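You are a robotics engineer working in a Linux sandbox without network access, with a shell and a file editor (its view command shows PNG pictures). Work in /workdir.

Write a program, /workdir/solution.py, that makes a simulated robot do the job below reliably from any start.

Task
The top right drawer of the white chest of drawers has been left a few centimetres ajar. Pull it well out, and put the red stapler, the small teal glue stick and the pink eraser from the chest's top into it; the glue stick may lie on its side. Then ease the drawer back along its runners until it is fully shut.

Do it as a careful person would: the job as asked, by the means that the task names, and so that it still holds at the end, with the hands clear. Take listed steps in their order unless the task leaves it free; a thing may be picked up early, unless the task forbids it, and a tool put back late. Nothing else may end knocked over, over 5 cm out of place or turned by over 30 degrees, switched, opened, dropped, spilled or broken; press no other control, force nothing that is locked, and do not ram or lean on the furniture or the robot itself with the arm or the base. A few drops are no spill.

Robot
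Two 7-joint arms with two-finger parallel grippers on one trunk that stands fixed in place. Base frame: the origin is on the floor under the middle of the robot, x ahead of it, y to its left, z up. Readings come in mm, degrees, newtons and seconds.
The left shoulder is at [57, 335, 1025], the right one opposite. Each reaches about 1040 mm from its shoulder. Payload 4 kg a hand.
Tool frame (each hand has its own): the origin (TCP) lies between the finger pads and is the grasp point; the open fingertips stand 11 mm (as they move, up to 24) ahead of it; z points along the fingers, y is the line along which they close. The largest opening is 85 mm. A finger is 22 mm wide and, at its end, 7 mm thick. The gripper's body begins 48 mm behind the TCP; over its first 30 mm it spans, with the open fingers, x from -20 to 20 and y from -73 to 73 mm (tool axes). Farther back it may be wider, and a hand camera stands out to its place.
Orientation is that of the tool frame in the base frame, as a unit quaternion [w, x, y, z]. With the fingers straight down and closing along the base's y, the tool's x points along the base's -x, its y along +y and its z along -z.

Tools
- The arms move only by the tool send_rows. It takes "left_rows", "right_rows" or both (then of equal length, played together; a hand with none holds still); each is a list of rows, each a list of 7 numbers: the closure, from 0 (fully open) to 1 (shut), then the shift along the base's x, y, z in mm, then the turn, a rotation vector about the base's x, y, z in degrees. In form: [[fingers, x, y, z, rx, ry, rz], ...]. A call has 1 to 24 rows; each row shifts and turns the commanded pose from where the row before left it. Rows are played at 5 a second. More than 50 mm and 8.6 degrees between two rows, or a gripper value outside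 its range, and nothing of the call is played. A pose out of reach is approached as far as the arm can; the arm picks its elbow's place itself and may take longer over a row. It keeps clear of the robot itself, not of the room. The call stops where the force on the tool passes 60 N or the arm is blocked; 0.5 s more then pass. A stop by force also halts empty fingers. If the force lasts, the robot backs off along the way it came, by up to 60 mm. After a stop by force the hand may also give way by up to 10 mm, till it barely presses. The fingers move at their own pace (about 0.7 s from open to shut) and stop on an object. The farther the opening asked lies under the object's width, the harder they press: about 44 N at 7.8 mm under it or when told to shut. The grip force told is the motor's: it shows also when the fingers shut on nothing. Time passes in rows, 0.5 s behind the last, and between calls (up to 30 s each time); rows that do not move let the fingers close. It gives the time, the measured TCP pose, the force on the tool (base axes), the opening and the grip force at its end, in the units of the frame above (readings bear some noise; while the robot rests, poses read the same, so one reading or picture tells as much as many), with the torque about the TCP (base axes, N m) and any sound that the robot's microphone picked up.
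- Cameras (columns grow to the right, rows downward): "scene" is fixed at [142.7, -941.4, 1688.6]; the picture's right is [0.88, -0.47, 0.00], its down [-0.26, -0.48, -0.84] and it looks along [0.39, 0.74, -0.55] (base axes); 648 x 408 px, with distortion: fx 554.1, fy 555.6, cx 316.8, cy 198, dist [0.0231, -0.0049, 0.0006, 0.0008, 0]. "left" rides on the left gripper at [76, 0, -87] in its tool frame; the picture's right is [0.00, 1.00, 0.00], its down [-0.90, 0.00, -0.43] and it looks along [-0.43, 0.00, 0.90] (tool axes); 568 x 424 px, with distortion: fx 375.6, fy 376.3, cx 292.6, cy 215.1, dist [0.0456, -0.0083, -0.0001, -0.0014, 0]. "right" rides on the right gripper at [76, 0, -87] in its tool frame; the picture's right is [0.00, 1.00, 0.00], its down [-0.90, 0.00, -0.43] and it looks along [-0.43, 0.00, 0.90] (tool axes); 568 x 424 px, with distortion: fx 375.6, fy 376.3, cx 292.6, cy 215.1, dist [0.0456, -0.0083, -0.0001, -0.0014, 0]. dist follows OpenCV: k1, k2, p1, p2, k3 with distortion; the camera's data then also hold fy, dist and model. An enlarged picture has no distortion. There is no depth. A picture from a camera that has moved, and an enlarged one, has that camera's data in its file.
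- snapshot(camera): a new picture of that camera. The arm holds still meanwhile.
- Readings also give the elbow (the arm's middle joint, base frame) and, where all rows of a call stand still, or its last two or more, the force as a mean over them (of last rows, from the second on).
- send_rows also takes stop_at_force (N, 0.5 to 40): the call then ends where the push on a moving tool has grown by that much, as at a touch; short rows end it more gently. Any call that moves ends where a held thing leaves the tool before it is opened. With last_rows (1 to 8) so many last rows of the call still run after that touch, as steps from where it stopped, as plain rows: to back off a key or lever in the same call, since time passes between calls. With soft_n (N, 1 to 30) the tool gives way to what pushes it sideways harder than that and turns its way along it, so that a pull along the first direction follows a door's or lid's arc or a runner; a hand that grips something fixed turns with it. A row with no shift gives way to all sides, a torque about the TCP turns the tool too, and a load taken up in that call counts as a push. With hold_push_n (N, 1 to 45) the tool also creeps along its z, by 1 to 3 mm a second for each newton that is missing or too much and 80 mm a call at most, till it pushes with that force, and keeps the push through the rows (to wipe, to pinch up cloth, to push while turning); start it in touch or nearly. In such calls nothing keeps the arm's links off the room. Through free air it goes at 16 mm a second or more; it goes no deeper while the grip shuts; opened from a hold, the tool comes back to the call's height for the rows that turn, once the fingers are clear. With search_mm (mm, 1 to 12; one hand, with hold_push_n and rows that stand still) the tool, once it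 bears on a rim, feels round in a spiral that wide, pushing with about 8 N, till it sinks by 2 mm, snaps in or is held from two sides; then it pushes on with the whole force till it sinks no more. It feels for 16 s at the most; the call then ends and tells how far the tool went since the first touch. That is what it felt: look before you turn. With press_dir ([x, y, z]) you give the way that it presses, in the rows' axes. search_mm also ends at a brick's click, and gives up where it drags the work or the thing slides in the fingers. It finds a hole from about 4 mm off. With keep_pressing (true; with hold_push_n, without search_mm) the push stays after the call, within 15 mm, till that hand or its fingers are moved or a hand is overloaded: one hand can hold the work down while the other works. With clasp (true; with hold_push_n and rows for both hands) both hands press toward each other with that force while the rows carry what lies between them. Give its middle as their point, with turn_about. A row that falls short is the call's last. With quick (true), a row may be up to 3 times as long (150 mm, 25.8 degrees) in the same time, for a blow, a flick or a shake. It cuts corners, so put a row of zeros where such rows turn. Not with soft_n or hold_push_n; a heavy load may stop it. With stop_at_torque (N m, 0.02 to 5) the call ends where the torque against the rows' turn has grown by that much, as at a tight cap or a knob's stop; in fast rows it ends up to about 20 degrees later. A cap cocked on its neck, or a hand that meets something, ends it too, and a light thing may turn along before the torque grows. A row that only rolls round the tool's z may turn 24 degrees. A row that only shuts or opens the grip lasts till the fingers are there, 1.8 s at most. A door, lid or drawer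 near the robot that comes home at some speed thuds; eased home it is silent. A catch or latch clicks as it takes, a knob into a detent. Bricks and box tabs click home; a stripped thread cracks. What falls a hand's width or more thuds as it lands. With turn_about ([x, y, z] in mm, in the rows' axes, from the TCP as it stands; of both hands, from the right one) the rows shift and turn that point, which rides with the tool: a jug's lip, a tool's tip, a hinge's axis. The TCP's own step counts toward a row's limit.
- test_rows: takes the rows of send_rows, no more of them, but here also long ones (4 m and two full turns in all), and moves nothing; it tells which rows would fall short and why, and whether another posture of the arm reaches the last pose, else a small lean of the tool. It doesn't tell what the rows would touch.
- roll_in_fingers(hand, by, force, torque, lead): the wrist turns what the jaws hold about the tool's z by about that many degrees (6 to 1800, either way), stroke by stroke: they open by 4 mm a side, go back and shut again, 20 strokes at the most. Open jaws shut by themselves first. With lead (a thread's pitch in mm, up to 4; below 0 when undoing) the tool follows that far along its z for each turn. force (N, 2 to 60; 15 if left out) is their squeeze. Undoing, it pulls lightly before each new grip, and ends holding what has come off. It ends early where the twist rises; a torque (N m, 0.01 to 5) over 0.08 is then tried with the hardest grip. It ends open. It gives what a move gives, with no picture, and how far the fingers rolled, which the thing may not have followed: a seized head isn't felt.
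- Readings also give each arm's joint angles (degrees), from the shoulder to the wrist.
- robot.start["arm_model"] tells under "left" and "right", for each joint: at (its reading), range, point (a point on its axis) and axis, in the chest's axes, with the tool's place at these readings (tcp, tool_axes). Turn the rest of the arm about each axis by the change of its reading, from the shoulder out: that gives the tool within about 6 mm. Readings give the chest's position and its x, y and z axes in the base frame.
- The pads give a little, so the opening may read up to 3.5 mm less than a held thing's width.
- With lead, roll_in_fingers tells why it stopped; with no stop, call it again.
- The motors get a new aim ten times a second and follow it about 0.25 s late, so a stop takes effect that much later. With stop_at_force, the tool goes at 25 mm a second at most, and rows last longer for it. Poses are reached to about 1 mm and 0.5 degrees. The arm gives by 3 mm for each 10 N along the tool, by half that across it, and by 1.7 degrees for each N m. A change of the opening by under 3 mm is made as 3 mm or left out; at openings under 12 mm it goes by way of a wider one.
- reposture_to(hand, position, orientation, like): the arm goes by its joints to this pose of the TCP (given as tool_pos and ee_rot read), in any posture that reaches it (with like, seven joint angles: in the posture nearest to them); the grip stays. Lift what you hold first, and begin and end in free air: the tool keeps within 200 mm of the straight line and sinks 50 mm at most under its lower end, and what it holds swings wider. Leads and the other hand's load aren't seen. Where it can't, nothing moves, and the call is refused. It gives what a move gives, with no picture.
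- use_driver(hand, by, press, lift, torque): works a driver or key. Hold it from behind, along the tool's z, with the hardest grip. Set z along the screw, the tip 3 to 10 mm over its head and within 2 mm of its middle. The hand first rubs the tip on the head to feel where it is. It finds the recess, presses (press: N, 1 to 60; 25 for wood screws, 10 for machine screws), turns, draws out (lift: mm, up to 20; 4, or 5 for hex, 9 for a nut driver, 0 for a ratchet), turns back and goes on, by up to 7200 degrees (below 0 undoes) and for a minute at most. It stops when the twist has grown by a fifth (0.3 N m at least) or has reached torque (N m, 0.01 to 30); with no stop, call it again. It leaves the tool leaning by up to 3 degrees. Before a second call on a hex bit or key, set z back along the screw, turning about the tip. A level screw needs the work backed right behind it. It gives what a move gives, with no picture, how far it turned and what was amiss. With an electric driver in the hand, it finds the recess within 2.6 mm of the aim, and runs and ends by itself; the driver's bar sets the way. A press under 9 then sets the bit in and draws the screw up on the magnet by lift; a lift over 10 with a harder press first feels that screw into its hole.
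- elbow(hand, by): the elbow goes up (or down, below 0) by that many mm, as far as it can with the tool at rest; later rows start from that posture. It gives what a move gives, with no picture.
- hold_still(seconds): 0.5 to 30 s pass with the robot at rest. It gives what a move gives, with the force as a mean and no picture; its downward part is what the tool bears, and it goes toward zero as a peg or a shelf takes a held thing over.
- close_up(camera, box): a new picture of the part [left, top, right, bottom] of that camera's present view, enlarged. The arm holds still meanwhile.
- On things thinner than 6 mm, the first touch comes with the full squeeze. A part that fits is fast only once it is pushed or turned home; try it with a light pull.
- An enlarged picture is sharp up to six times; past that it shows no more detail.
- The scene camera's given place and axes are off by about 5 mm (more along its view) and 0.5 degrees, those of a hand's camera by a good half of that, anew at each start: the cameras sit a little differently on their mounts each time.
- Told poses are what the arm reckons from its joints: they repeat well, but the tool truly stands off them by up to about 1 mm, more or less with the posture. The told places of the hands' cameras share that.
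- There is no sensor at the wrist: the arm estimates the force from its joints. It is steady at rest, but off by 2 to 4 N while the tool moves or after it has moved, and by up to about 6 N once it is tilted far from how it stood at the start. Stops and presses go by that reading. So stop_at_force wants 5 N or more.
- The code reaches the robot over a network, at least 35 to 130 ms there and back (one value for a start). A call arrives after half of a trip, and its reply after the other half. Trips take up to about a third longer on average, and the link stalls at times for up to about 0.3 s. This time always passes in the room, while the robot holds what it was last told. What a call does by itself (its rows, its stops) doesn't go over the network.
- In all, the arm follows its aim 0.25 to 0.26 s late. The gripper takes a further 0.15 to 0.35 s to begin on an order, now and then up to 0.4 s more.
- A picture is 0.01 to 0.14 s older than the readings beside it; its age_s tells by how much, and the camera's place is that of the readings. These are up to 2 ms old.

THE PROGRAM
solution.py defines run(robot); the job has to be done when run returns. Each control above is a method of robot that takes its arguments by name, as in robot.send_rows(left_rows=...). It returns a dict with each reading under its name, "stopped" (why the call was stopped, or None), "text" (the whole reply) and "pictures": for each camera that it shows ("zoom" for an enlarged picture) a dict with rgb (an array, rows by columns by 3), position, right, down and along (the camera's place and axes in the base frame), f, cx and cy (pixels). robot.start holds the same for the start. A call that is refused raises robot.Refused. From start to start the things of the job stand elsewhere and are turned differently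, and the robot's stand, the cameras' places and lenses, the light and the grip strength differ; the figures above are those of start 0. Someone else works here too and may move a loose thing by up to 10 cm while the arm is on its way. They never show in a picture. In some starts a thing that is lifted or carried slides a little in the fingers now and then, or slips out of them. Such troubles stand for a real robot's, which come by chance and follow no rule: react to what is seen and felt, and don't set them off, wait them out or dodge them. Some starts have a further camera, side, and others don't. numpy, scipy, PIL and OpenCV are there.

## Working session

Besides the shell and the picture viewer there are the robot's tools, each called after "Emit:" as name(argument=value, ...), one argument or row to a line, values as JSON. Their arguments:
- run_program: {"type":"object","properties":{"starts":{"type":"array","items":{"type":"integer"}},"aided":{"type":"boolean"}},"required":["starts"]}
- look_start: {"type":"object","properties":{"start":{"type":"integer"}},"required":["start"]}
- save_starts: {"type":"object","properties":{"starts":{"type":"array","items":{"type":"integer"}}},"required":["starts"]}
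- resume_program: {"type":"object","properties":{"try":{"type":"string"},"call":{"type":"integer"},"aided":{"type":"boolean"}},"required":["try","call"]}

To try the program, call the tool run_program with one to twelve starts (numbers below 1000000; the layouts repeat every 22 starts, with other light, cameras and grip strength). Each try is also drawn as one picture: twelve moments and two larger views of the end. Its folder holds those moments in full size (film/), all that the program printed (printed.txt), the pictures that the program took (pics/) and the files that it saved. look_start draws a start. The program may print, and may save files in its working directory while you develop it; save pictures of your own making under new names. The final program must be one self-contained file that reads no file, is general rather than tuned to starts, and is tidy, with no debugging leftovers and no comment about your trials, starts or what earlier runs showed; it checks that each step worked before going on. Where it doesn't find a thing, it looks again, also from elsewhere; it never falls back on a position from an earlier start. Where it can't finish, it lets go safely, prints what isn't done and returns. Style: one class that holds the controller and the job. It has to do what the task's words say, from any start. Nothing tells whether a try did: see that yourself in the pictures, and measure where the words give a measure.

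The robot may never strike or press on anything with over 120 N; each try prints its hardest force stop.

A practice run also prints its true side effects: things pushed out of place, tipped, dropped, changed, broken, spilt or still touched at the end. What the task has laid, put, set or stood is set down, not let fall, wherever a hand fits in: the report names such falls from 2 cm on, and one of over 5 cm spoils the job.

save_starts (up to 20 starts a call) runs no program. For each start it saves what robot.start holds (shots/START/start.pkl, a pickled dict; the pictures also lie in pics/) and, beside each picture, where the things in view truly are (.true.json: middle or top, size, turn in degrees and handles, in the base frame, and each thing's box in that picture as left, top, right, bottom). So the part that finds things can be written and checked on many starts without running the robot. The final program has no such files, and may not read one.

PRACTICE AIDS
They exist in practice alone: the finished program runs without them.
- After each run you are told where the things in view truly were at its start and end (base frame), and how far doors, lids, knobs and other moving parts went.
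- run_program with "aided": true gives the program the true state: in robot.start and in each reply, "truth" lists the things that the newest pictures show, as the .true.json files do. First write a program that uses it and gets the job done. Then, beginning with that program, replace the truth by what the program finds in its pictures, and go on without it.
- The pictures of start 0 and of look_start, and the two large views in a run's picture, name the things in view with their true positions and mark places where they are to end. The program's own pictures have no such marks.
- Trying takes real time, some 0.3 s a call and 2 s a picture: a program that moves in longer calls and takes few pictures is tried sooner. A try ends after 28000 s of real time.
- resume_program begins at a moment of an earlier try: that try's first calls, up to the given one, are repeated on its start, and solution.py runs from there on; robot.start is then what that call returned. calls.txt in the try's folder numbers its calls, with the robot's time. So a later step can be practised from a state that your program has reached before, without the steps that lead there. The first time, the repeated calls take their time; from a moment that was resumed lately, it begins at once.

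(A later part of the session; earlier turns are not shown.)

```bash
cd /workdir && sed -n 420,820p solution.py
```

```text
    # ---- Planning the drawer's moves ----

    def handle_pose(self, hold, drawn):
        """The tool on the handle, closing across the bar."""
        rotation = aim(hold.pitch, self.yaw + 90) @ turn("z", hold.spin) @ turn("y", hold.lean)
        return self.to_base((hold.u, -drawn, BAR)) - 4 * rotation[:, 2], rotation

    @staticmethod
    def backed(pose, back, up=0.0):
        return pose[0] - back * pose[1][:, 2] + up * UP, pose[1]

    def plan_slide(self, ideal, goals):
        """The best hold on the handle for sliding the drawer to one of the goals, near the ideal."""
        spheres, options = self.hand_spheres(34), []
        for hand, goal in itertools.product(HANDS, goals):
            holds = [Record(hand=hand, goal=goal, u=u, pitch=pitch, spin=spin, lean=lean)
                     for u, pitch, spin, lean in itertools.product(
                         (0, -30, 30), (35, 45, 55, 70, 85), (90, -90), (0, 15, -15, 30, -30, 45, -45))]
            costs = sum(self.rank(hand, [self.handle_pose(hold, drawn) for hold in holds], spheres,
                                  self.solids(hand, drawn)) for drawn in (self.drawn, goal))
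            options += [(cost + ((goal - ideal) / 14) ** 2 + (hold.lean / 30) ** 2 + abs(hold.u) / 60
                         + ((hold.pitch - 45) / 14) ** 2 + 8 * self.tried[hand, hold.pitch, hold.spin], hold)
                        for cost, hold in zip(costs, holds) if np.isfinite(cost)]
        best = Record(cost=np.inf)
        for (cost, hold), posture in itertools.product(sorted(options, key=lambda option: option[0])[:150], HOVERS):
            cost, hand = cost + (posture[0] != 0), hold.hand
            if cost >= best.cost:
                continue
            before, after = self.solids(hand, self.drawn), self.solids(hand, hold.goal)
            first, last = self.handle_pose(hold, self.drawn), self.handle_pose(hold, hold.goal)
            route = self.route_down(hand, posture, self.backed(first, 70), 34, before)
            joints, take = self.follow(hand, route.last, [first], spheres, before)
            joints, slide = self.follow(hand, joints, [last], spheres, self.robot_solids())
            joints, leave = self.follow(hand, joints, [last, self.backed(last, 38)], spheres, after)
            margin = min(route.margin, take, slide, leave)
            if cost + self.risk(margin) < best.cost:
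                cost += self.risk(min(margin, self.route_up(hand, joints, 34, after).margin))
                if cost < best.cost:
                    best = Record(cost=cost, hold=hold, route=route)
        return best if np.isfinite(best.cost) else None

    def free_travel(self):
        """How far the drawer can come out and stay clear of the robot's stand, the farthest first."""
        def margin(drawn):
            front = [[*self.to_base((u, FACE - drawn, 735)), 1] for u in np.linspace(-PANEL, PANEL, 25)]
            front += [[*self.to_base((u, -drawn, BAR)), 6] for u in (-85, 0, 85)]
            return self.clearance(np.array(front), self.robot_solids())

        return [drawn for drawn in range(WELL_OUT, 180, -10) if margin(drawn) > 20][:7]

    # ---- Planning a thing's way ----

    @staticmethod
    def grasp_pose(grasp):
        thing = grasp.thing
        return (thing.position + turn("z", thing.yaw) @ grasp.spot,
                aim(grasp.tilt, thing.yaw + grasp.axis + grasp.skew))

    @staticmethod
    def laid_at(grasp, pose):
        """The held thing as it stands when the tool is at a pose. Closing takes the skew out."""
        yaw = np.degrees(np.arctan2(pose[1][0, 1], -pose[1][1, 1])) - grasp.axis
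        return Record(name=grasp.thing.name, rest=grasp.thing.rest, yaw=yaw,
                      position=np.round(pose[0] - turn("z", yaw) @ grasp.spot, 1))

    def grasps(self, thing):
        """The grasps on a thing that have room, with their costs, the best first."""
        circular, options = thing.rest.circular, []
        skews = range(0, 360, 15) if circular else (0, 8, -8, 16, -16, 24, -24, 32, -32)
        for hand, room in itertools.product(HANDS, (24, 44)):
            solids = self.solids(hand, self.drawn, thing.name) + self.thing_solids(thing, 2.0)
            for x, height, width, axis in thing.rest.grips:
                opening, grasps = min(width + room, OPEN), []
                for tilt, skew in itertools.product((0, 12, 24, 36, 45, 54, 62, 70, 78), skews):
                    lowest = self.fingertip(width) * np.cos(np.radians(tilt)) + 9.5 * np.sin(np.radians(tilt))
                    grasps.append(Record(hand=hand, thing=thing, spot=np.array([x, 0, max(height, lowest + 2.5)]),
                                         width=width, opening=opening, axis=axis, tilt=tilt, skew=skew))
                costs = self.rank(hand, [self.grasp_pose(g) for g in grasps], self.hand_spheres(opening), solids)
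                options += [(cost + (x / 40) ** 2 + ((g.tilt - 15) / 40) ** 2 + (axis % 180 != 0)
                             + (0 if circular else (g.skew / 10) ** 2) + 4 * self.tried[thing.name, hand, g.tilt], g)
                            for cost, g in zip(costs, grasps) if np.isfinite(cost)]
        return sorted(options, key=lambda option: option[0])

    def places(self, grasp, level):
        """Poses for setting the held thing down in the drawer or on the top, with their costs."""
        hand, front = grasp.hand, FACE + 30 - self.drawn
        if level == FLOOR:
            spots = itertools.product(np.linspace(-160, 160, 9), np.linspace(front + 35, FRONT - 38, 5))
        else:
            spots = itertools.product(np.linspace(-560, 160, 13), (120, 165, 210))
        poses = [(self.to_base((u, v, level + grasp.spot[2])), aim(grasp.tilt, self.yaw + heading))
                 for u, v in spots for heading in range(-45, 181, 15)]
        solids, load = self.solids(hand, self.drawn, grasp.thing.name), self.load_spheres(grasp)
        spheres = np.r_[self.hand_spheres(grasp.width + 20), load]
        costs = self.rank(hand, poses, spheres, solids)
        costs += self.rank(hand, [self.backed(pose, 0, 90) for pose in poses], spheres, solids) / 2
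        start, options = self.grasp_pose(grasp), []
        for cost, pose in zip(costs, poses):
            if np.isfinite(cost):
                cost += np.linalg.norm(pose[0] - start[0]) / 400 + (1 - pose[1][:, 1] @ start[1][:, 1]) / 2
                if level == TOP:
                    cost += (np.linalg.norm((pose[0] - self.arms[hand].shoulder)[:2]) - 540) ** 2 / 4000
                options.append((cost, pose))
        return sorted(options, key=lambda option: option[0])

    def carries(self, start, end):
        """Paths from a grasp to a place, low ones first, that stay over the top and the open drawer."""
        (u0, v0, z0), (u1, v1, z1) = self.to_chest(start[0]), self.to_chest(end[0])
        gates = [None]
        if v0 > FRONT > v1 and max(abs(u0 + (u1 - u0) * (v0 - v) / (v0 - v1)) for v in (FRONT, min(v0, 90))) > 160:
            gates = [(np.clip(u0, -130, 130), v) for v in (130, 80)]
        for height, gate in itertools.product((35, 90, 130, 210), gates):
            z = max(z0, z1) + height
            path = [(start[0] + (z - z0) * UP, start[1]), (end[0] + (z - z1) * UP, end[1])]
            if gate:
                swing = Rotation.from_matrix(end[1] @ start[1].T).as_rotvec()
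                path.insert(1, (self.to_base((*gate, z)), cv2.Rodrigues(swing / 2)[0] @ start[1]))
            yield height / 50, path

    def check_take(self, grasp, joints):
        """The joints and the margin for going from before a thing to the grasp on it."""
        solids = self.solids(grasp.hand, self.drawn, grasp.thing.name) + self.thing_solids(grasp.thing, 2.0)
        return self.follow(grasp.hand, joints, [self.grasp_pose(grasp)], self.hand_spheres(grasp.opening), solids)

    def plan_carry(self, grasp, joints, level, budget=np.inf):
        """The best way from a grasp to a place on that level, and away from the thing again."""
        hand, best = grasp.hand, None
        solids = self.solids(hand, self.drawn, grasp.thing.name)
        spheres = np.r_[self.hand_spheres(grasp.width), self.load_spheres(grasp)]
        for place_cost, place in self.places(grasp, level)[:8]:
            for path_cost, path in self.carries(self.grasp_pose(grasp), place):
                if place_cost + path_cost >= budget:
                    break
                lifted, rise = self.follow(hand, joints, path[:1], self.hand_spheres(grasp.width), solids)
                end, margin = self.follow(hand, lifted, path[1:] + [place], spheres, solids)
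                margin = min(rise, margin)
                if place_cost + path_cost + self.risk(margin) >= budget:
                    continue
                around = solids + self.thing_solids(self.laid_at(grasp, place), 3.0)
                for back in (0, 40, 90):
                    away = self.backed(place, back, 100 - back / 2)
                    leave = self.follow(hand, end, [away], self.hand_spheres(grasp.width + 20), around)[1]
                    cost = place_cost + path_cost + self.risk(min(margin, leave))
                    if cost < budget:
                        best, budget = Record(cost=cost, path=path, place=place, away=away), cost
        return best

    def plan_transfer(self, thing, level, budget=np.inf):
        """The best grasp on a thing for bringing it to the drawer's floor or to an easier place on the top."""
        best, tried = None, []
        for cost, grasp in self.grasps(thing):
            if cost + 1.5 >= budget or len(tried) >= 40:
                break
            hand, kind = grasp.hand, (grasp.hand, grasp.tilt, grasp.axis)
            if tried.count(kind) >= 4:
                continue
            tried.append(kind)
            before = self.backed(self.grasp_pose(grasp), 65, 55)
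            solids = self.solids(hand, self.drawn)
            for posture in HOVERS:
                route = self.route_down(hand, posture, before, grasp.opening, solids)
                joints, take = self.check_take(grasp, route.last)
                so_far = cost + (posture[0] != 0) + self.risk(min(route.margin, take))
                carry = self.plan_carry(grasp, joints, level, budget - so_far) if so_far + 1.5 < budget else None
                if carry:
                    budget = so_far + carry.cost
                    best = Record(cost=budget, grasp=grasp, route=route, level=level)
                if np.isfinite(so_far) and route.margin > 25:
                    break
        return best

    def plan_nudge(self, thing):
        """A way to come astride a thing that stands on edge, and to tip it over with the side of a finger."""
        for _, grasp in self.grasps(thing)[:30]:
            hand, solids = grasp.hand, self.solids(grasp.hand, self.drawn, thing.name)
            astride = self.backed(self.grasp_pose(grasp), 0, 11)
            for posture, side in itertools.product(HOVERS, (1, -1)):
                route = self.route_down(hand, posture, self.backed(astride, 65, 55), grasp.opening, solids)
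                pushed = astride[0] + side * (grasp.opening / 2 + 9) * astride[1][:, 1], astride[1]
                path = [astride, pushed, self.backed(pushed, 20, 50)]
                margin = self.follow(hand, route.last, path, self.hand_spheres(grasp.opening), solids)[1]
                if min(route.margin, margin) > 12:
                    return Record(grasp=grasp, route=route, path=path)
        return None

    # ---- Pictures ----

    def photograph(self, camera):
        return self.make_view(camera, self.robot.snapshot(camera=camera)["pictures"][camera])

    @staticmethod
    def colour_masks(rgb):
        """Where each colour shows, judged against the picture's own white."""
        unclipped = rgb[rgb.max(axis=2) < 250]
        white = np.median(unclipped[unclipped[:, 1] >= np.percentile(unclipped[:, 1], 60)], axis=0)
        light = np.log(rgb / white + 0.05)
        warm, cool, bright = light[..., 0] - light[..., 1], light[..., 2] - light[..., 1], light.mean(axis=2)
        red = (warm > 0.4) & (abs(cool) < 0.2)
        pink = np.where(rgb[..., 0] > 249, warm > 0.045, (warm > 0.11) & (cool > 0.012) & (cool < 0.6 * warm))
        return {"red": red, "teal": (warm < -0.25) & (abs(cool) < 0.18), "purple": (cool > 0.28) & (warm > 0.1),
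                "pink": pink & (bright > -0.8) & (cv2.dilate(red.astype(np.uint8), np.ones((5, 5))) == 0),
                "thin red": cv2.morphologyEx(warm, cv2.MORPH_TOPHAT, np.ones((9, 9))) > 0.15,
                "dark": (bright < -0.55) & (abs(warm) < 0.12) & (abs(cool) < 0.12)}

    def make_view(self, camera, picture):
        """A picture with its camera, its colour masks, and the pixels that the robot leaves free."""
        rgb = cv2.GaussianBlur(picture["rgb"].astype(np.float32), (0, 0), 0.8)
        view = Record(camera=camera, shade=np.log(rgb.mean(axis=2) + 30), masks=self.colour_masks(rgb),
                      free=np.ones(rgb.shape[:2], np.uint8), position=np.array(picture["position"], float),
                      axes=np.array([picture[axis] for axis in ("right", "down", "along")], float),
                      focus=np.array([picture["f"], picture.get("fy", picture["f"])]),
                      centre=np.array([picture["cx"], picture["cy"]]),
                      lens=np.array(picture.get("dist", np.zeros(5)), float),
                      fingers=self.pose(camera) if camera in HANDS and self.now[camera + "_width"] > 84 else None)
        for hand in HANDS:
            spheres = self.body(hand)
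            depths = (spheres[:, :3] - view.position) @ view.axes[2]
            pixels, ahead = self.project(view, spheres[:, :3])
            for pixel, radius, depth in zip(pixels[ahead], spheres[ahead, 3], depths[ahead]):
                if depth > 1.5 * radius:
                    size = int(view.focus[0] * (radius + 5) / depth)
                    cv2.circle(view.free, tuple(pixel.astype(int).tolist()), size, 0, -1)
        return view

    def camera_pose(self, view):
        """The camera's place and axes, corrected for how it sits on its mount."""
        mount = self.mounts[view.camera]
        return view.position + mount[:3] @ view.axes, cv2.Rodrigues(np.radians(mount[3:]))[0].T @ view.axes

    def project(self, view, points):
        """The pixels of points, and which of the points lie ahead of the camera."""
        position, axes = self.camera_pose(view)
        seen = (points - position) @ axes.T
        flat = seen[:, :2] / np.maximum(seen[:, 2:], 1)
        square = np.sum(flat ** 2, axis=1, keepdims=True)
        ahead = (seen[:, 2] > 15) & (square[:, 0] < 4)
        flat, square = np.clip(flat, -3, 3), np.minimum(square, 2.5)
        k1, k2, p1, p2 = view.lens[:4]
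        flat = flat * (1 + k1 * square + k2 * square ** 2 + 2 * flat @ [[p2], [p1]]) + square * [p2, p1]
        return flat * view.focus + view.centre, ahead

    def unproject(self, view, pixel, height):
        """The point at a height that a pixel shows."""
        position, axes = self.camera_pose(view)
        flat = cv2.undistortPoints(((pixel - view.centre) / view.focus).reshape(1, 1, 2), np.eye(3), view.lens)
        ray = np.r_[flat.ravel(), 1] @ axes
        return position + ray * (height - position[2]) / min(ray[2], -0.01)

    @staticmethod
    def sample(image, pixels):
        """An image's values at an array of pixels; 0 outside of it."""
        grid = pixels.astype(np.float32).reshape(len(pixels), -1, 2)
        return cv2.remap(image, grid, None, cv2.INTER_LINEAR).reshape(pixels.shape[:-1])

    # ---- Finding the chest ----

    def set_chest(self, x, y, yaw, drawn):
        self.origin, self.yaw, self.axes, self.drawn = np.array([x, y, 0.0]), yaw, turn("z", yaw), drawn

    @staticmethod
    def pieces(edges, length):
        """Cuts edges (start, end, way to the bright side) into pieces: start, end and a point on that side."""
        found = []
        for start, end, bright in np.array(edges, float):
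            cuts = np.linspace(start, end, max(round(np.linalg.norm(end - start) / length), 1) + 1)
            found += [(a, b, (a + b + bright) / 2) for a, b in zip(cuts, cuts[1:])]
        return np.array(found)

    def finger_edges(self):
        """The edges of the fully open fingers that the hand's camera sees, in the tool frame."""
        edges = [((10, 45.3, -24), (10, 45.3, 6), (0, 1, 0)), ((10, 50.6, -24), (10, 50.6, 0), (0, -1, 0)),
                 ((10, 45.1, -26.2), (10, 48.6, -26.2), (0, 0, 1)), ((9.5, 43.1, 9.2), (9.5, 48.1, 9.2), (0, 0, 1)),
                 ((-6, 42.6, 9.4), (7, 42.6, 9.4), (0, -1, 0)), ((-10, 42.6, -20), (-10, 42.6, 4), (-1, 0, 0))]
        return self.pieces(np.r_[edges, np.array(edges) * [1, -1, 1]], 7)

    def chest_edges(self):
        """Edges of the top and of the shut drawer's panel in the chest's frame, and which of them slide."""
        bevel, low, far, back = TOP - 6, TOP - 20, BACK - 1, FACE + 18
        fixed = self.pieces([
            ((LEFT, FRONT, bevel), (RIGHT, FRONT, bevel), UP), ((LEFT, FRONT, low), (RIGHT, FRONT, low), UP),
            ((LEFT, far, TOP), (RIGHT, far, TOP), (0, -1, 0)), ((LEFT, FRONT, TOP), (LEFT, far, TOP), (1, 0, 0)),
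            ((RIGHT, FRONT, TOP), (RIGHT, far, TOP), (-1, 0, 0))], 35)
        sliding = self.pieces([
            ((-PANEL, back, 876), (PANEL, back, 876), (0, -1, 0)), ((-PANEL, FACE, 875), (PANEL, FACE, 875), (0, 1, 0)),
            ((PANEL, FACE, 705), (PANEL, FACE, 870), (-1, 0, 0)), ((-PANEL, FACE, 700), (PANEL, FACE, 700), UP)], 35)
        return np.r_[fixed, sliding], np.arange(len(fixed) + len(sliding)) >= len(fixed)

    def placed(self, edges, sliding):
        return self.to_base(edges - sliding[:, None, None] * [0, self.drawn, 0])

    def unhidden(self, view, points):
        """Which points neither the top, nor the drawer, nor the robot hides in a view."""
        pixels, visible = self.project(view, points)
        visible &= self.sample(view.free, pixels) > 0
        points, face = self.to_chest(points), FACE - self.drawn
        sight = self.to_chest(view.position) - points + 1e-6
        for box in ((LEFT, RIGHT, FRONT, BACK, TOP - 20, TOP), (-PANEL, PANEL, face, face + 18, 700, 875),
                    (-211, -INSIDE, face, BACK, 715, 850), (INSIDE, 211, face, BACK, 715, 850)):
            low, high = (np.array(box[0::2]) + 0.5 - points) / sight, (np.array(box[1::2]) - 0.5 - points) / sight
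            visible &= np.maximum(np.minimum(low, high).max(axis=1), 0) > np.maximum(low, high).min(axis=1)
        return visible

    def match(self, view, pieces, reach):
        """Seeks each piece within reach pixels: the pixel found, the edge's normal and its strength (0 to 1)."""
        start, end, bright = self.project(view, pieces.reshape(-1, 3))[0].reshape(-1, 3, 2).swapaxes(0, 1)
        middle, along = self.project(view, pieces[:, :2].mean(axis=1))[0], end - start
        normal = along[:, ::-1] * [-1, 1] / (np.linalg.norm(along, axis=1, keepdims=True) + 1e-9)
        normal *= np.sign(np.sum((bright - middle) * normal, axis=1, keepdims=True))
        shifts = np.arange(-reach - 1.5, reach + 1.6, 0.5)
        grid = (middle[:, None, None] + np.linspace(-0.4, 0.4, 7)[:, None, None] * along[:, None, None]
                + shifts[:, None] * normal[:, None, None])
        profile = self.sample(view.shade, grid).mean(axis=1)
        rise, shifts = profile[:, 4:] - profile[:, :-4], shifts[2:-2]
        best = 1 + np.argmax((rise * (1 - 0.5 * (shifts / reach) ** 2))[:, 1:-1], axis=1)
        before, peak, after = (rise[np.arange(len(best)), best + step] for step in (-1, 0, 1))
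        shift = shifts[best] + 0.5 * np.clip((before - after) / (2 * (before - 2 * peak + after) - 1e-9), -1, 1)
        inside = np.all((grid > 0) & (grid < np.array(view.shade.shape[::-1]) - 1), axis=(1, 2, 3))
        return middle + shift[:, None] * normal, normal, np.clip(peak / 0.12, 0, 1) * inside

    def adjust(self, views):
        """Fits the chest, the drawer and the cameras' mounts to the edges in the views.

        Gives the share of the chest's edges in view that are found where the fit puts them.
        """
        cameras = sorted({view.camera for view in views})
        spread = np.ravel([[2, 2, 3, 0.3, 0.3, 0.3] if c in HANDS else [5, 5, 8, 0.5, 0.5, 0.5] for c in cameras])
        (edges, sliding), fingers = self.chest_edges(), self.finger_edges()

        def apply(values):
            self.set_chest(*values[:4])
            self.mounts.update(zip(cameras, values[4:].reshape(-1, 6)))

        def misses(values):
            apply(values)
            middles = self.placed(edges, sliding)[:, :2].mean(axis=1)
            terms = [values[4:] / spread, (values[:4] - guess) / [30, 30, 3, 30]]
            for view, points, chosen, (found, normal, strength), noise in matches:
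                pixels = self.project(view, middles[chosen] if points is None else points)[0]
                terms.append(strength * np.sum((pixels - found) * normal, axis=1) / noise)
            return np.concatenate(terms)

        guess = np.r_[self.origin[:2], self.yaw, self.drawn]
        values = np.concatenate([guess] + [self.mounts[camera] for camera in cameras])
        for reach in (10, 7, 4, 3, 2):
            matches, placed = [], self.placed(edges, sliding)
            for view in views:
                chosen = self.unhidden(view, placed[:, :2].mean(axis=1))
                if chosen.any():
                    matches.append((view, None, chosen, self.match(view, placed[chosen], reach), 0.3 * reach))
                if view.fingers:
                    own = fingers @ view.fingers[1].T + view.fingers[0]
                    matches.append((view, own[:, :2].mean(axis=1), None, self.match(view, own, 2 * reach), 0.6 * reach))
            values = least_squares(misses, values, loss="cauchy", max_nfev=15).x
            apply(values)
        return self.edge_support(views, self.placed(edges, sliding))

    def edge_support(self, views, pieces):
        """The mean strength of those of the edge pieces that are in view, right where they should be."""
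        strengths = [np.zeros(25)]
        for view in views:
            chosen = self.unhidden(view, pieces[:, :2].mean(axis=1))
            if chosen.any():
                strengths.append(self.match(view, pieces[chosen], 0.5)[2])
        return np.concatenate(strengths).mean()

    def gap_guesses(self, views):
        """Places and turns of the chest at which the views show the long dark gap of the drawer."""
        xs, ys = np.arange(-200, 1400, 6.0), np.arange(-1100, 1100, 6.0)
        grid = np.dstack([*np.meshgrid(xs, ys), np.full((len(ys), len(xs)), 878.0)])
        total, count = 0.0, 0.5
        for view in views:
            pixels, ahead = self.project(view, grid.reshape(-1, 3))
            pixels = np.where(ahead[:, None], pixels, -9).reshape(len(ys), len(xs), 2)
            valid = self.sample(view.free, pixels)
            dark = cv2.morphologyEx(self.sample(view.shade, pixels) * valid, cv2.MORPH_BLACKHAT, np.ones((11, 11)))
            total, count = total + np.minimum(dark, 0.7) * valid, count + valid
        darkness, peaks = (total / count).astype(np.float32), []
        x, y = np.meshgrid(*[np.arange(-55, 56) * 6.0] * 2)
        for yaw in np.arange(-90, 90, 1.5):
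            u, v, _ = np.moveaxis(np.dstack([x, y, 0 * x]) @ turn("z", yaw), -1, 0)
            kernel = np.exp(-(v / 12) ** 2) * ((abs(u) < 225) - 0.7 * ((abs(u) > 245) & (abs(u) < 320)))
            score = cv2.filter2D(darkness, -1, kernel)
            rows, columns = np.nonzero((score == cv2.dilate(score, np.ones((15, 15)))) & (score > score.max() / 2))
            peaks += [(score[r, c], grid[r, c], yaw) for r, c in zip(rows, columns)]
        guesses = []
        for _, place, yaw in sorted(peaks, key=lambda peak: -peak[0]):
            if len(guesses) < 4 and all(np.linalg.norm(place - other) > 150 for other, _ in guesses):
                guesses.append((place, yaw + 180 * (turn("z", yaw)[:, 1] @ place < 0)))
        return [(*(place - turn("z", yaw)[:, 1] * (FRONT + FACE + 18 - drawn) / 2)[:2], yaw, drawn)
                for place, yaw in guesses for drawn in (45, 70)]

    def fit_chest(self, views, guesses):
        """Takes the best fit of the chest from several guesses, and gives its support."""
        fits, mounts = [(0.0, (0.0, 0.0, 0.0, 0.0), self.mounts)], self.mounts
        for guess in guesses:
            self.mounts = dict(mounts)
            self.set_chest(*guess)
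            fits.append((self.adjust(views), (*self.origin[:2], self.yaw, self.drawn), self.mounts))
        support, chest, self.mounts = max(fits, key=lambda fit: fit[0])
        self.set_chest(*chest)
```

```bash
cd /workdir && sed -n 820,1200p solution.py
```

```text
        self.set_chest(*chest)
        return support

    def measure_drawer(self, views):
        """Finds how far the drawer is out; keeps the old value if its edges do not show."""
        edges, sliding = self.chest_edges()
        scores = [(0.2, self.drawn)]
        for drawn in np.arange(0, 350, 1.5):
            self.drawn = drawn
            scores.append((self.edge_support(views, self.placed(edges, sliding)[sliding]), drawn))
        self.drawn = max(scores)[1]

    def find_chest(self):
        """Takes the arms to standby and finds the chest. Gives the views of its top."""
        first = [self.make_view(camera, picture) for camera, picture in self.robot.start["pictures"].items()]
        for hand in HANDS:
            self.reposture(hand, STANDBY)
        views = [self.photograph(hand) for hand in HANDS]
        self.fit_chest(first + views, self.gap_guesses(first + views))
        for _ in range(4):
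            aimed, fresh = self.origin, self.overview()
            views += fresh
            support = self.fit_chest(views, [(*aimed[:2], self.yaw, self.drawn)] + self.gap_guesses(views))
            if support > 0.5 and np.linalg.norm(self.origin - aimed) < 50:
                return fresh
            if support <= 0.5:
                for hand in HANDS:
                    views += self.look(hand, [(x, y, TOP) for x in (450, 800) for y in (-500, 0, 500)])
        raise RuntimeError("the chest is not found")

    # ---- Finding the things ----

    def outline(self, view, thing):
        """The pixels of the corners of a thing's coloured part, or None if it is not ahead of the camera."""
        pixels, ahead = self.project(view, thing.position + thing.rest.paint @ turn("z", thing.yaw).T)
        return cv2.convexHull(pixels.astype(np.float32))[:, 0] if ahead.all() else None

    def coverage(self, view, thing):
        """How many pixels within a thing's outline have its colour, and how many the robot leaves free."""
        hull = self.outline(view, thing)
        if hull is None:
            return 0.0, 0.0
        size = view.free.shape[::-1]
        (x0, y0), (x1, y1) = np.clip([hull.min(axis=0) - 1, hull.max(axis=0) + 2], 0, size).astype(int)
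        if x0 == x1 or y0 == y1:
            return 0.0, 0.0
        fine = np.zeros((4 * (y1 - y0), 4 * (x1 - x0)), np.uint8)
        cv2.fillConvexPoly(fine, (4 * (hull - (x0, y0)) + 2).astype(np.int32), 255)
        inside = cv2.resize(fine, None, fx=0.25, fy=0.25, interpolation=cv2.INTER_AREA) * view.free[y0:y1, x0:x1] / 255
        return np.sum(inside * view.masks[COLOURS[thing.name]][y0:y1, x0:x1]), inside.sum()

    def evidence(self, views, thing):
        """How well the views bear out a thing's pose. In any one of them it may be hidden."""
        coloured, free = np.array([self.coverage(view, thing) for view in views]).T
        return thing.rest.odds * np.sum(np.maximum(coloured - thing.rest.fill * free, -0.2 * thing.rest.fill * free))

    def shows(self, view, thing, share):
        """Whether that share of a thing's outline is in a view, and is well filled with its colour."""
        coloured, free = self.coverage(view, thing)
        return (coloured > 1.3 * thing.rest.fill * free + 10
                and free > share * cv2.contourArea(self.outline(view, thing)))

    def supported(self, position):
        """Whether a place is on the top or, on the drawer's level, in the open part of the drawer."""
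        u, v, _ = self.to_chest(position)
        if position[2] == TOP:
            return LEFT - 10 < u < RIGHT + 10 and FRONT - 10 < v < BACK + 10
        return abs(u) < INSIDE and FACE + 28 - self.drawn < v < FRONT + 60

    def candidates(self, view, name):
        """Rough poses of a thing, from the patches of its colour that have about its size."""
        mask = view.masks[COLOURS[name]] * view.free
        joined = cv2.morphologyEx(mask, cv2.MORPH_CLOSE, np.ones((7, 7)))
        _, _, stats, centres = cv2.connectedComponentsWithStats(joined)
        patches = [(area, centre) for area, centre in zip(stats[1:, cv2.CC_STAT_AREA], centres[1:]) if area > 40]
        for (area, centre), way, level in itertools.product(patches, RESTS[name], (TOP, FLOOR)):
            middle = (way.paint.min(axis=0) + way.paint.max(axis=0)) / 2
            point = self.unproject(view, centre, level + middle[2])
            if self.supported(np.r_[point[:2], level]) and self.unhidden(view, point[None])[0]:
                poses = [Record(name=name, rest=way, yaw=yaw,
                                position=np.r_[(point - turn("z", yaw) @ middle)[:2], level])
                         for yaw in range(0, 1 if way.circular else 360, 20)]
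                if 0.15 * area < self.coverage(view, poses[0])[1] / 2.5 < 3 * area:
                    yield from sorted(poses, key=lambda thing: -self.evidence([view], thing))[:4]

    def refine(self, views, thing):
        """The pose near that of a thing which the views bear out best."""
        def posed(change):
            return Record(name=thing.name, rest=thing.rest, yaw=thing.yaw + change[2] * (not thing.rest.circular),
                          position=thing.position + [change[0], change[1], 0])

        options = {"initial_simplex": np.r_[[[-2, -2, -2]], 5 * np.eye(3)], "xatol": 0.3, "fatol": np.inf}
        return posed(minimize(lambda change: -self.evidence(views, posed(change)), np.zeros(3),
                              method="Nelder-Mead", options=options).x)

    def locate(self, views, name):
        """A thing's pose from these views, or None if none of them shows enough of it."""
        rough, kinds = [thing for view in views for thing in self.candidates(view, name)], {}
        for thing in sorted(rough, key=lambda thing: -self.evidence(views, thing)):
            kinds.setdefault((id(thing.rest), thing.position[2], thing.yaw // 90), thing)
        poses = [self.refine(views, thing) for thing in list(kinds.values())[:8]]
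        poses = [thing for thing in poses if self.supported(thing.position) and self.evidence(views, thing) > 0
                 and any(self.shows(view, thing, 0.6) for view in views)]
        return max(poses, key=lambda thing: self.evidence(views, thing), default=None)

    def look(self, hand, points, posture=STANDBY):
        """Views from high above, with the hand's camera turned toward one point after the other."""
        views = []
        self.set_opening(hand, OPEN)
        for point in np.array(points, float):
            joints = self.facing(hand, posture * [0, 1, 1, 1, 1, 1, 1], point)
            for _ in range(3):
                position, rotation = self.forward(hand, joints)[:2]
                sight = (point - position - rotation @ CAMERA_PLACE) @ rotation @ CAMERA_AXES.T
                joints[5] = np.clip(joints[5] + np.degrees(np.arctan2(sight[1], sight[2])) + 5, 25, 85)
            if posture is STANDBY or self.room_at(hand, joints) > 30:
                with contextlib.suppress(self.robot.Refused):
                    self.reposture(hand, joints)
                    views.append(self.photograph(hand))
        self.reposture(hand, STANDBY)
        return views

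    def room_at(self, hand, joints):
        """The open hand's margin at a posture."""
        position, rotation = self.forward(hand, joints)[:2]
        spheres = self.carried(self.hand_spheres(OPEN), position[None], rotation[None])
        return self.clearance(spheres[0], self.solids(hand, self.drawn))

    def overview(self):
        """Views of the whole top and of the drawer, from both hands."""
        far, middle, drawer = self.to_base([(-450, 230, TOP), (-20, 250, TOP + 80), (0, 30 - self.drawn / 2, 800)])
        return self.look("left", [far, middle, drawer]) + self.look("right", [middle, drawer])

    def closer_views(self):
        """Views from over the top and the drawer, for what is hidden from afar."""
        points = self.to_base([(-350, 250, TOP), (80, 250, TOP), (0, 30 - self.drawn / 2, FLOOR)])
        return self.look("left", points, HOVERS[0]) + self.look("right", points[1:], HOVERS[0])

    def survey(self, views):
        """Finds how far the drawer is out and where the things are; looks closer for those that do not show."""
        self.measure_drawer(views)
        found = {name: self.locate(views, name) for name in RESTS}
        if not all(found.values()):
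            views = views + self.closer_views()
            found = {name: thing or self.locate(views, name) for name, thing in found.items()}
        for name, thing in found.items():
            if thing:
                self.things[name] = thing
                if thing.position[2] == TOP:
                    self.laid.discard(name)
            elif name in WANTED and name not in self.laid:
                self.things.pop(name, None)

    def sighted(self, grasp):
        """The thing of a grasp as the hand's camera now shows it, and how far its ends are off the plan."""
        view, before = self.photograph(grasp.hand), grasp.thing
        thing = self.refine([view], self.refine([view], before))
        if not self.shows(view, thing, 0.25):
            return None, np.inf
        swing = before.rest.paint[:, 0].max() * np.radians(thing.yaw - before.yaw)
        return thing, np.hypot(np.linalg.norm(thing.position - before.position), swing)

    # ---- The job ----

    def slide_drawer(self, ideal, goals):
        """Takes the handle, slides the drawer to one of the goals and lets go. Tells whether it came home."""
        plan = self.plan_slide(ideal, goals)
        if plan is None:
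            raise RuntimeError("no arm can slide the drawer")
        hold, hand, inward, home = plan.hold, plan.hold.hand, self.axes[:, 1], False
        if self.descend(hand, plan.route, 34):
            arrived = self.move(hand, [self.handle_pose(hold, self.drawn)], pace=10, stop_at_force=14)
            if arrived and 6 < self.set_opening(hand, 0) < 17:
                shut_at = self.pose(hand)[0] @ inward + self.drawn
                for _ in range(2):
                    travel = shut_at - self.pose(hand)[0] @ inward - max(hold.goal, 22)
                    count = int(abs(travel) / 12) + 1
                    if abs(travel) > 5 and self.now[hand + "_width"] > 6:
                        self.send(hand, [[*(inward * travel / count), 0, 0, 0]] * count, soft_n=12)
                home = hold.goal == 0 and self.press_home(hand, shut_at)
                self.drawn = max(shut_at - self.pose(hand)[0] @ inward, 0.0)
            self.set_opening(hand, 34)
            self.move(hand, [self.backed(self.pose(hand), 38)], pace=20)
        if abs(self.drawn - hold.goal) > 25:
            self.tried[hand, hold.pitch, hold.spin] += 1
        self.withdraw(hand)
        return home

    def press_home(self, hand, shut_at):
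        """Eases the held drawer over the last of its way. Tells whether its catch took or it met its stop."""
        inward = self.axes[:, 1]
        for force in (20, 30, 40):
            left = shut_at - self.pose(hand)[0] @ inward
            if left > 50:
                return False
            self.send(hand, [[*(inward * 3), 0, 0, 0]] * int((max(left, 0) + force / 2 + 6) / 3), stop_at_force=force)
            if "click" in self.now["text"]:
                return True
        return shut_at - self.pose(hand)[0] @ inward < 2

    def open_drawer(self):
        goals = self.free_travel()
        for _ in range(4):
            self.slide_drawer(WELL_OUT, goals)
            self.survey(self.overview())
            if self.drawn > goals[-1] - 15:
                break
        if self.drawn < 170:
            raise RuntimeError("the drawer does not come out")

    def shut_drawer(self):
        for _ in range(4):
            home, felt = self.slide_drawer(0, [0, 60, 120, 180]), self.drawn
            self.measure_drawer(self.overview())
            if self.drawn < 20:  # The top hides the panel's edges from here on.
                self.drawn, self.shut = min(felt, 20), home
            if self.shut:
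                return
        raise RuntimeError("the drawer does not shut")

    def pick_up(self, plan):
        """Goes to a thing, looks again and grips it. Gives the way to carry it, or None."""
        grasp, hand = plan.grasp, plan.grasp.hand
        if not self.descend(hand, plan.route, grasp.opening):
            return None
        before, (thing, off) = self.pose(hand), self.sighted(grasp)
        if off > 25:
            print(f"The {grasp.thing.name} is not where it was seen.")
            return None
        grasp.thing = self.things[thing.name] = thing
        joints, margin = self.check_take(grasp, self.joints(hand))
        carry = self.plan_carry(grasp, joints, plan.level) if margin >= 3 else None
        if carry is None:
            return None
        if self.move(hand, [self.grasp_pose(grasp)], pace=10, slack=4, stop_at_force=12) and self.sighted(grasp)[1] < 9:
            if not thing.rest.circular and abs(grasp.skew) > 12:
                self.set_opening(hand, 0)  # The first squeeze turns the thing square to the fingers.
                self.set_opening(hand, grasp.width + 10)
            if 0.5 * grasp.width < self.set_opening(hand, 0) < grasp.width + 6:
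                return carry
            self.set_opening(hand, grasp.opening)
        self.move(hand, [before], pace=20)
        return None

    def holding(self, hand):
        """Whether something is between the fingers. After a stop they first get time to close."""
        if self.now["stopped"]:
            self.set_opening(hand, 0)
        return self.now[hand + "_width"] > 4

    def lose(self, name):
        """Forgets where a thing is, so that it is sought anew."""
        print(f"The {name} has slipped out of the fingers.")
        del self.things[name]

    def put_down(self, grasp, place, away):
        """Lowers the held thing till it bears, lets go and leaves."""
        hand, name = grasp.hand, grasp.thing.name
        for _ in range(3):
            self.move(hand, [self.backed(place, 0, -8)], pace=3, stop_at_force=7)
            if self.pose(hand)[0][2] < place[0][2] + 4 or not self.holding(hand):
                break
        self.things[name] = self.laid_at(grasp, place)
        if not self.holding(hand):
            self.lose(name)
        elif self.in_drawer(name):
            self.laid.add(name)
        self.set_opening(hand, grasp.width + 20)
        self.move(hand, [away], pace=20)

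    def bring(self, grasp, carry):
        """Carries the held thing to its place, or back if the way is barred."""
        hand, start, way = grasp.hand, self.grasp_pose(grasp), carry.path + [self.backed(carry.place, 0, 45)]
        for done, goal in enumerate(way):
            arrived = self.move(hand, [goal], pace=25)
            if not self.holding(hand):
                self.lose(grasp.thing.name)
                return
            if not arrived:
                self.move(hand, way[:done][::-1], pace=15)
                self.put_down(grasp, start, self.backed(start, 65, 55))
                return
        self.put_down(grasp, carry.place, carry.away)

    def tipped(self, name):
        return name in self.things and self.things[name].rest is not RESTS[name][0]

    def in_drawer(self, name):
        return name in self.things and self.things[name].position[2] == FLOOR

    def choose_transfer(self):
        """The plan for the first thing that can go into the drawer with ease, else the least risky plan."""
        plans, names = [], [name for name in WANTED if name in self.things and name not in self.laid]
        if "stapler" in names and self.tipped("stapler") and self.in_drawer("stapler"):
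            names.remove("stapler")  # A grip would press it shut and could not right it.
        for name in names:
            plan = self.plan_transfer(self.things[name], FLOOR)
            if plan and plan.cost < 25:
                return plan
            plans += [(plan.cost, plan)] if plan else []
        for name in names:
            if not self.in_drawer(name) and self.tried[name, TOP] < 3:
                plan = self.plan_transfer(self.things[name], TOP)
                plans += [(plan.cost + 15 * (1 + self.tried[name, TOP]), plan)] if plan else []
        return min(plans, key=lambda option: option[0])[1] if plans else None

    def move_a_thing(self):
        """Brings one more thing into the drawer, or nearer to it. Tells whether there was one to try."""
        plan = self.choose_transfer()
        if plan is None:
            return False
        grasp, before = plan.grasp, plan.grasp.thing
        carry = self.pick_up(plan)
        if carry:
            self.bring(grasp, carry)
        else:
            print(f"The {before.name} was not gripped; looking again.")
        self.withdraw(grasp.hand)
        self.survey(self.overview())
        after = self.things.get(before.name)
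        self.tried[before.name, plan.level] += 1
        if after and np.linalg.norm(after.position - before.position) < 10:
            self.tried[before.name, grasp.hand, grasp.tilt] += 1
        return True

    def lay_eraser_flat(self):
        """Tips the eraser over if it has come to stand on edge. Tells whether there was cause to try."""
        plan = self.plan_nudge(self.things["eraser"]) if self.tipped("eraser") and self.tried["nudge"] < 4 else None
        if plan is None:
            return False
        hand = plan.grasp.hand
        if self.descend(hand, plan.route, plan.grasp.opening) and self.sighted(plan.grasp)[1] < 7:
            self.move(hand, plan.path[:2], pace=8, stop_at_force=10)
            self.move(hand, plan.path[2:], pace=20)
        self.withdraw(hand)
        self.survey(self.overview())
        self.tried.update(["nudge", ("eraser", hand, plan.grasp.tilt)])
        return True

    def fill_drawer(self):
        """Lays the things into the drawer. One that has fallen in is taken up again and set down."""
        for _ in range(20):
            if not (self.lay_eraser_flat() or self.move_a_thing()):
                return

    def let_go(self):
        """Opens any hand that is shut and takes both arms up."""
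        for hand in HANDS:
            with contextlib.suppress(RuntimeError, self.robot.Refused):
                if self.closure[hand] == 1:
                    self.set_opening(hand, self.now[hand + "_width"] + 20)
                self.withdraw(hand)

    def report(self):
        for name in WANTED:
            if not self.in_drawer(name):
                print(f"Not done: the {name} is not seen in the drawer.")
            elif self.tipped(name) and name != "glue stick":
                print(f"Not done: the {name} lies on its side in the drawer.")
            elif name not in self.laid:
                print(f"Not done: the {name} fell into the drawer and could not be taken up again.")
            else:
                print(f"The {name} is in the drawer.")
        print("The drawer is shut." if self.shut else "Not done: the drawer is not shut.")

    def run(self):
        try:
            self.survey(self.find_chest())
            self.open_drawer()
            self.fill_drawer()
            self.shut_drawer()
        except (RuntimeError, self.robot.Refused) as trouble:
            print("Stopped:", trouble)
            self.let_go()
        self.report()


def run(robot):
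    DrawerJob(robot).run()
```

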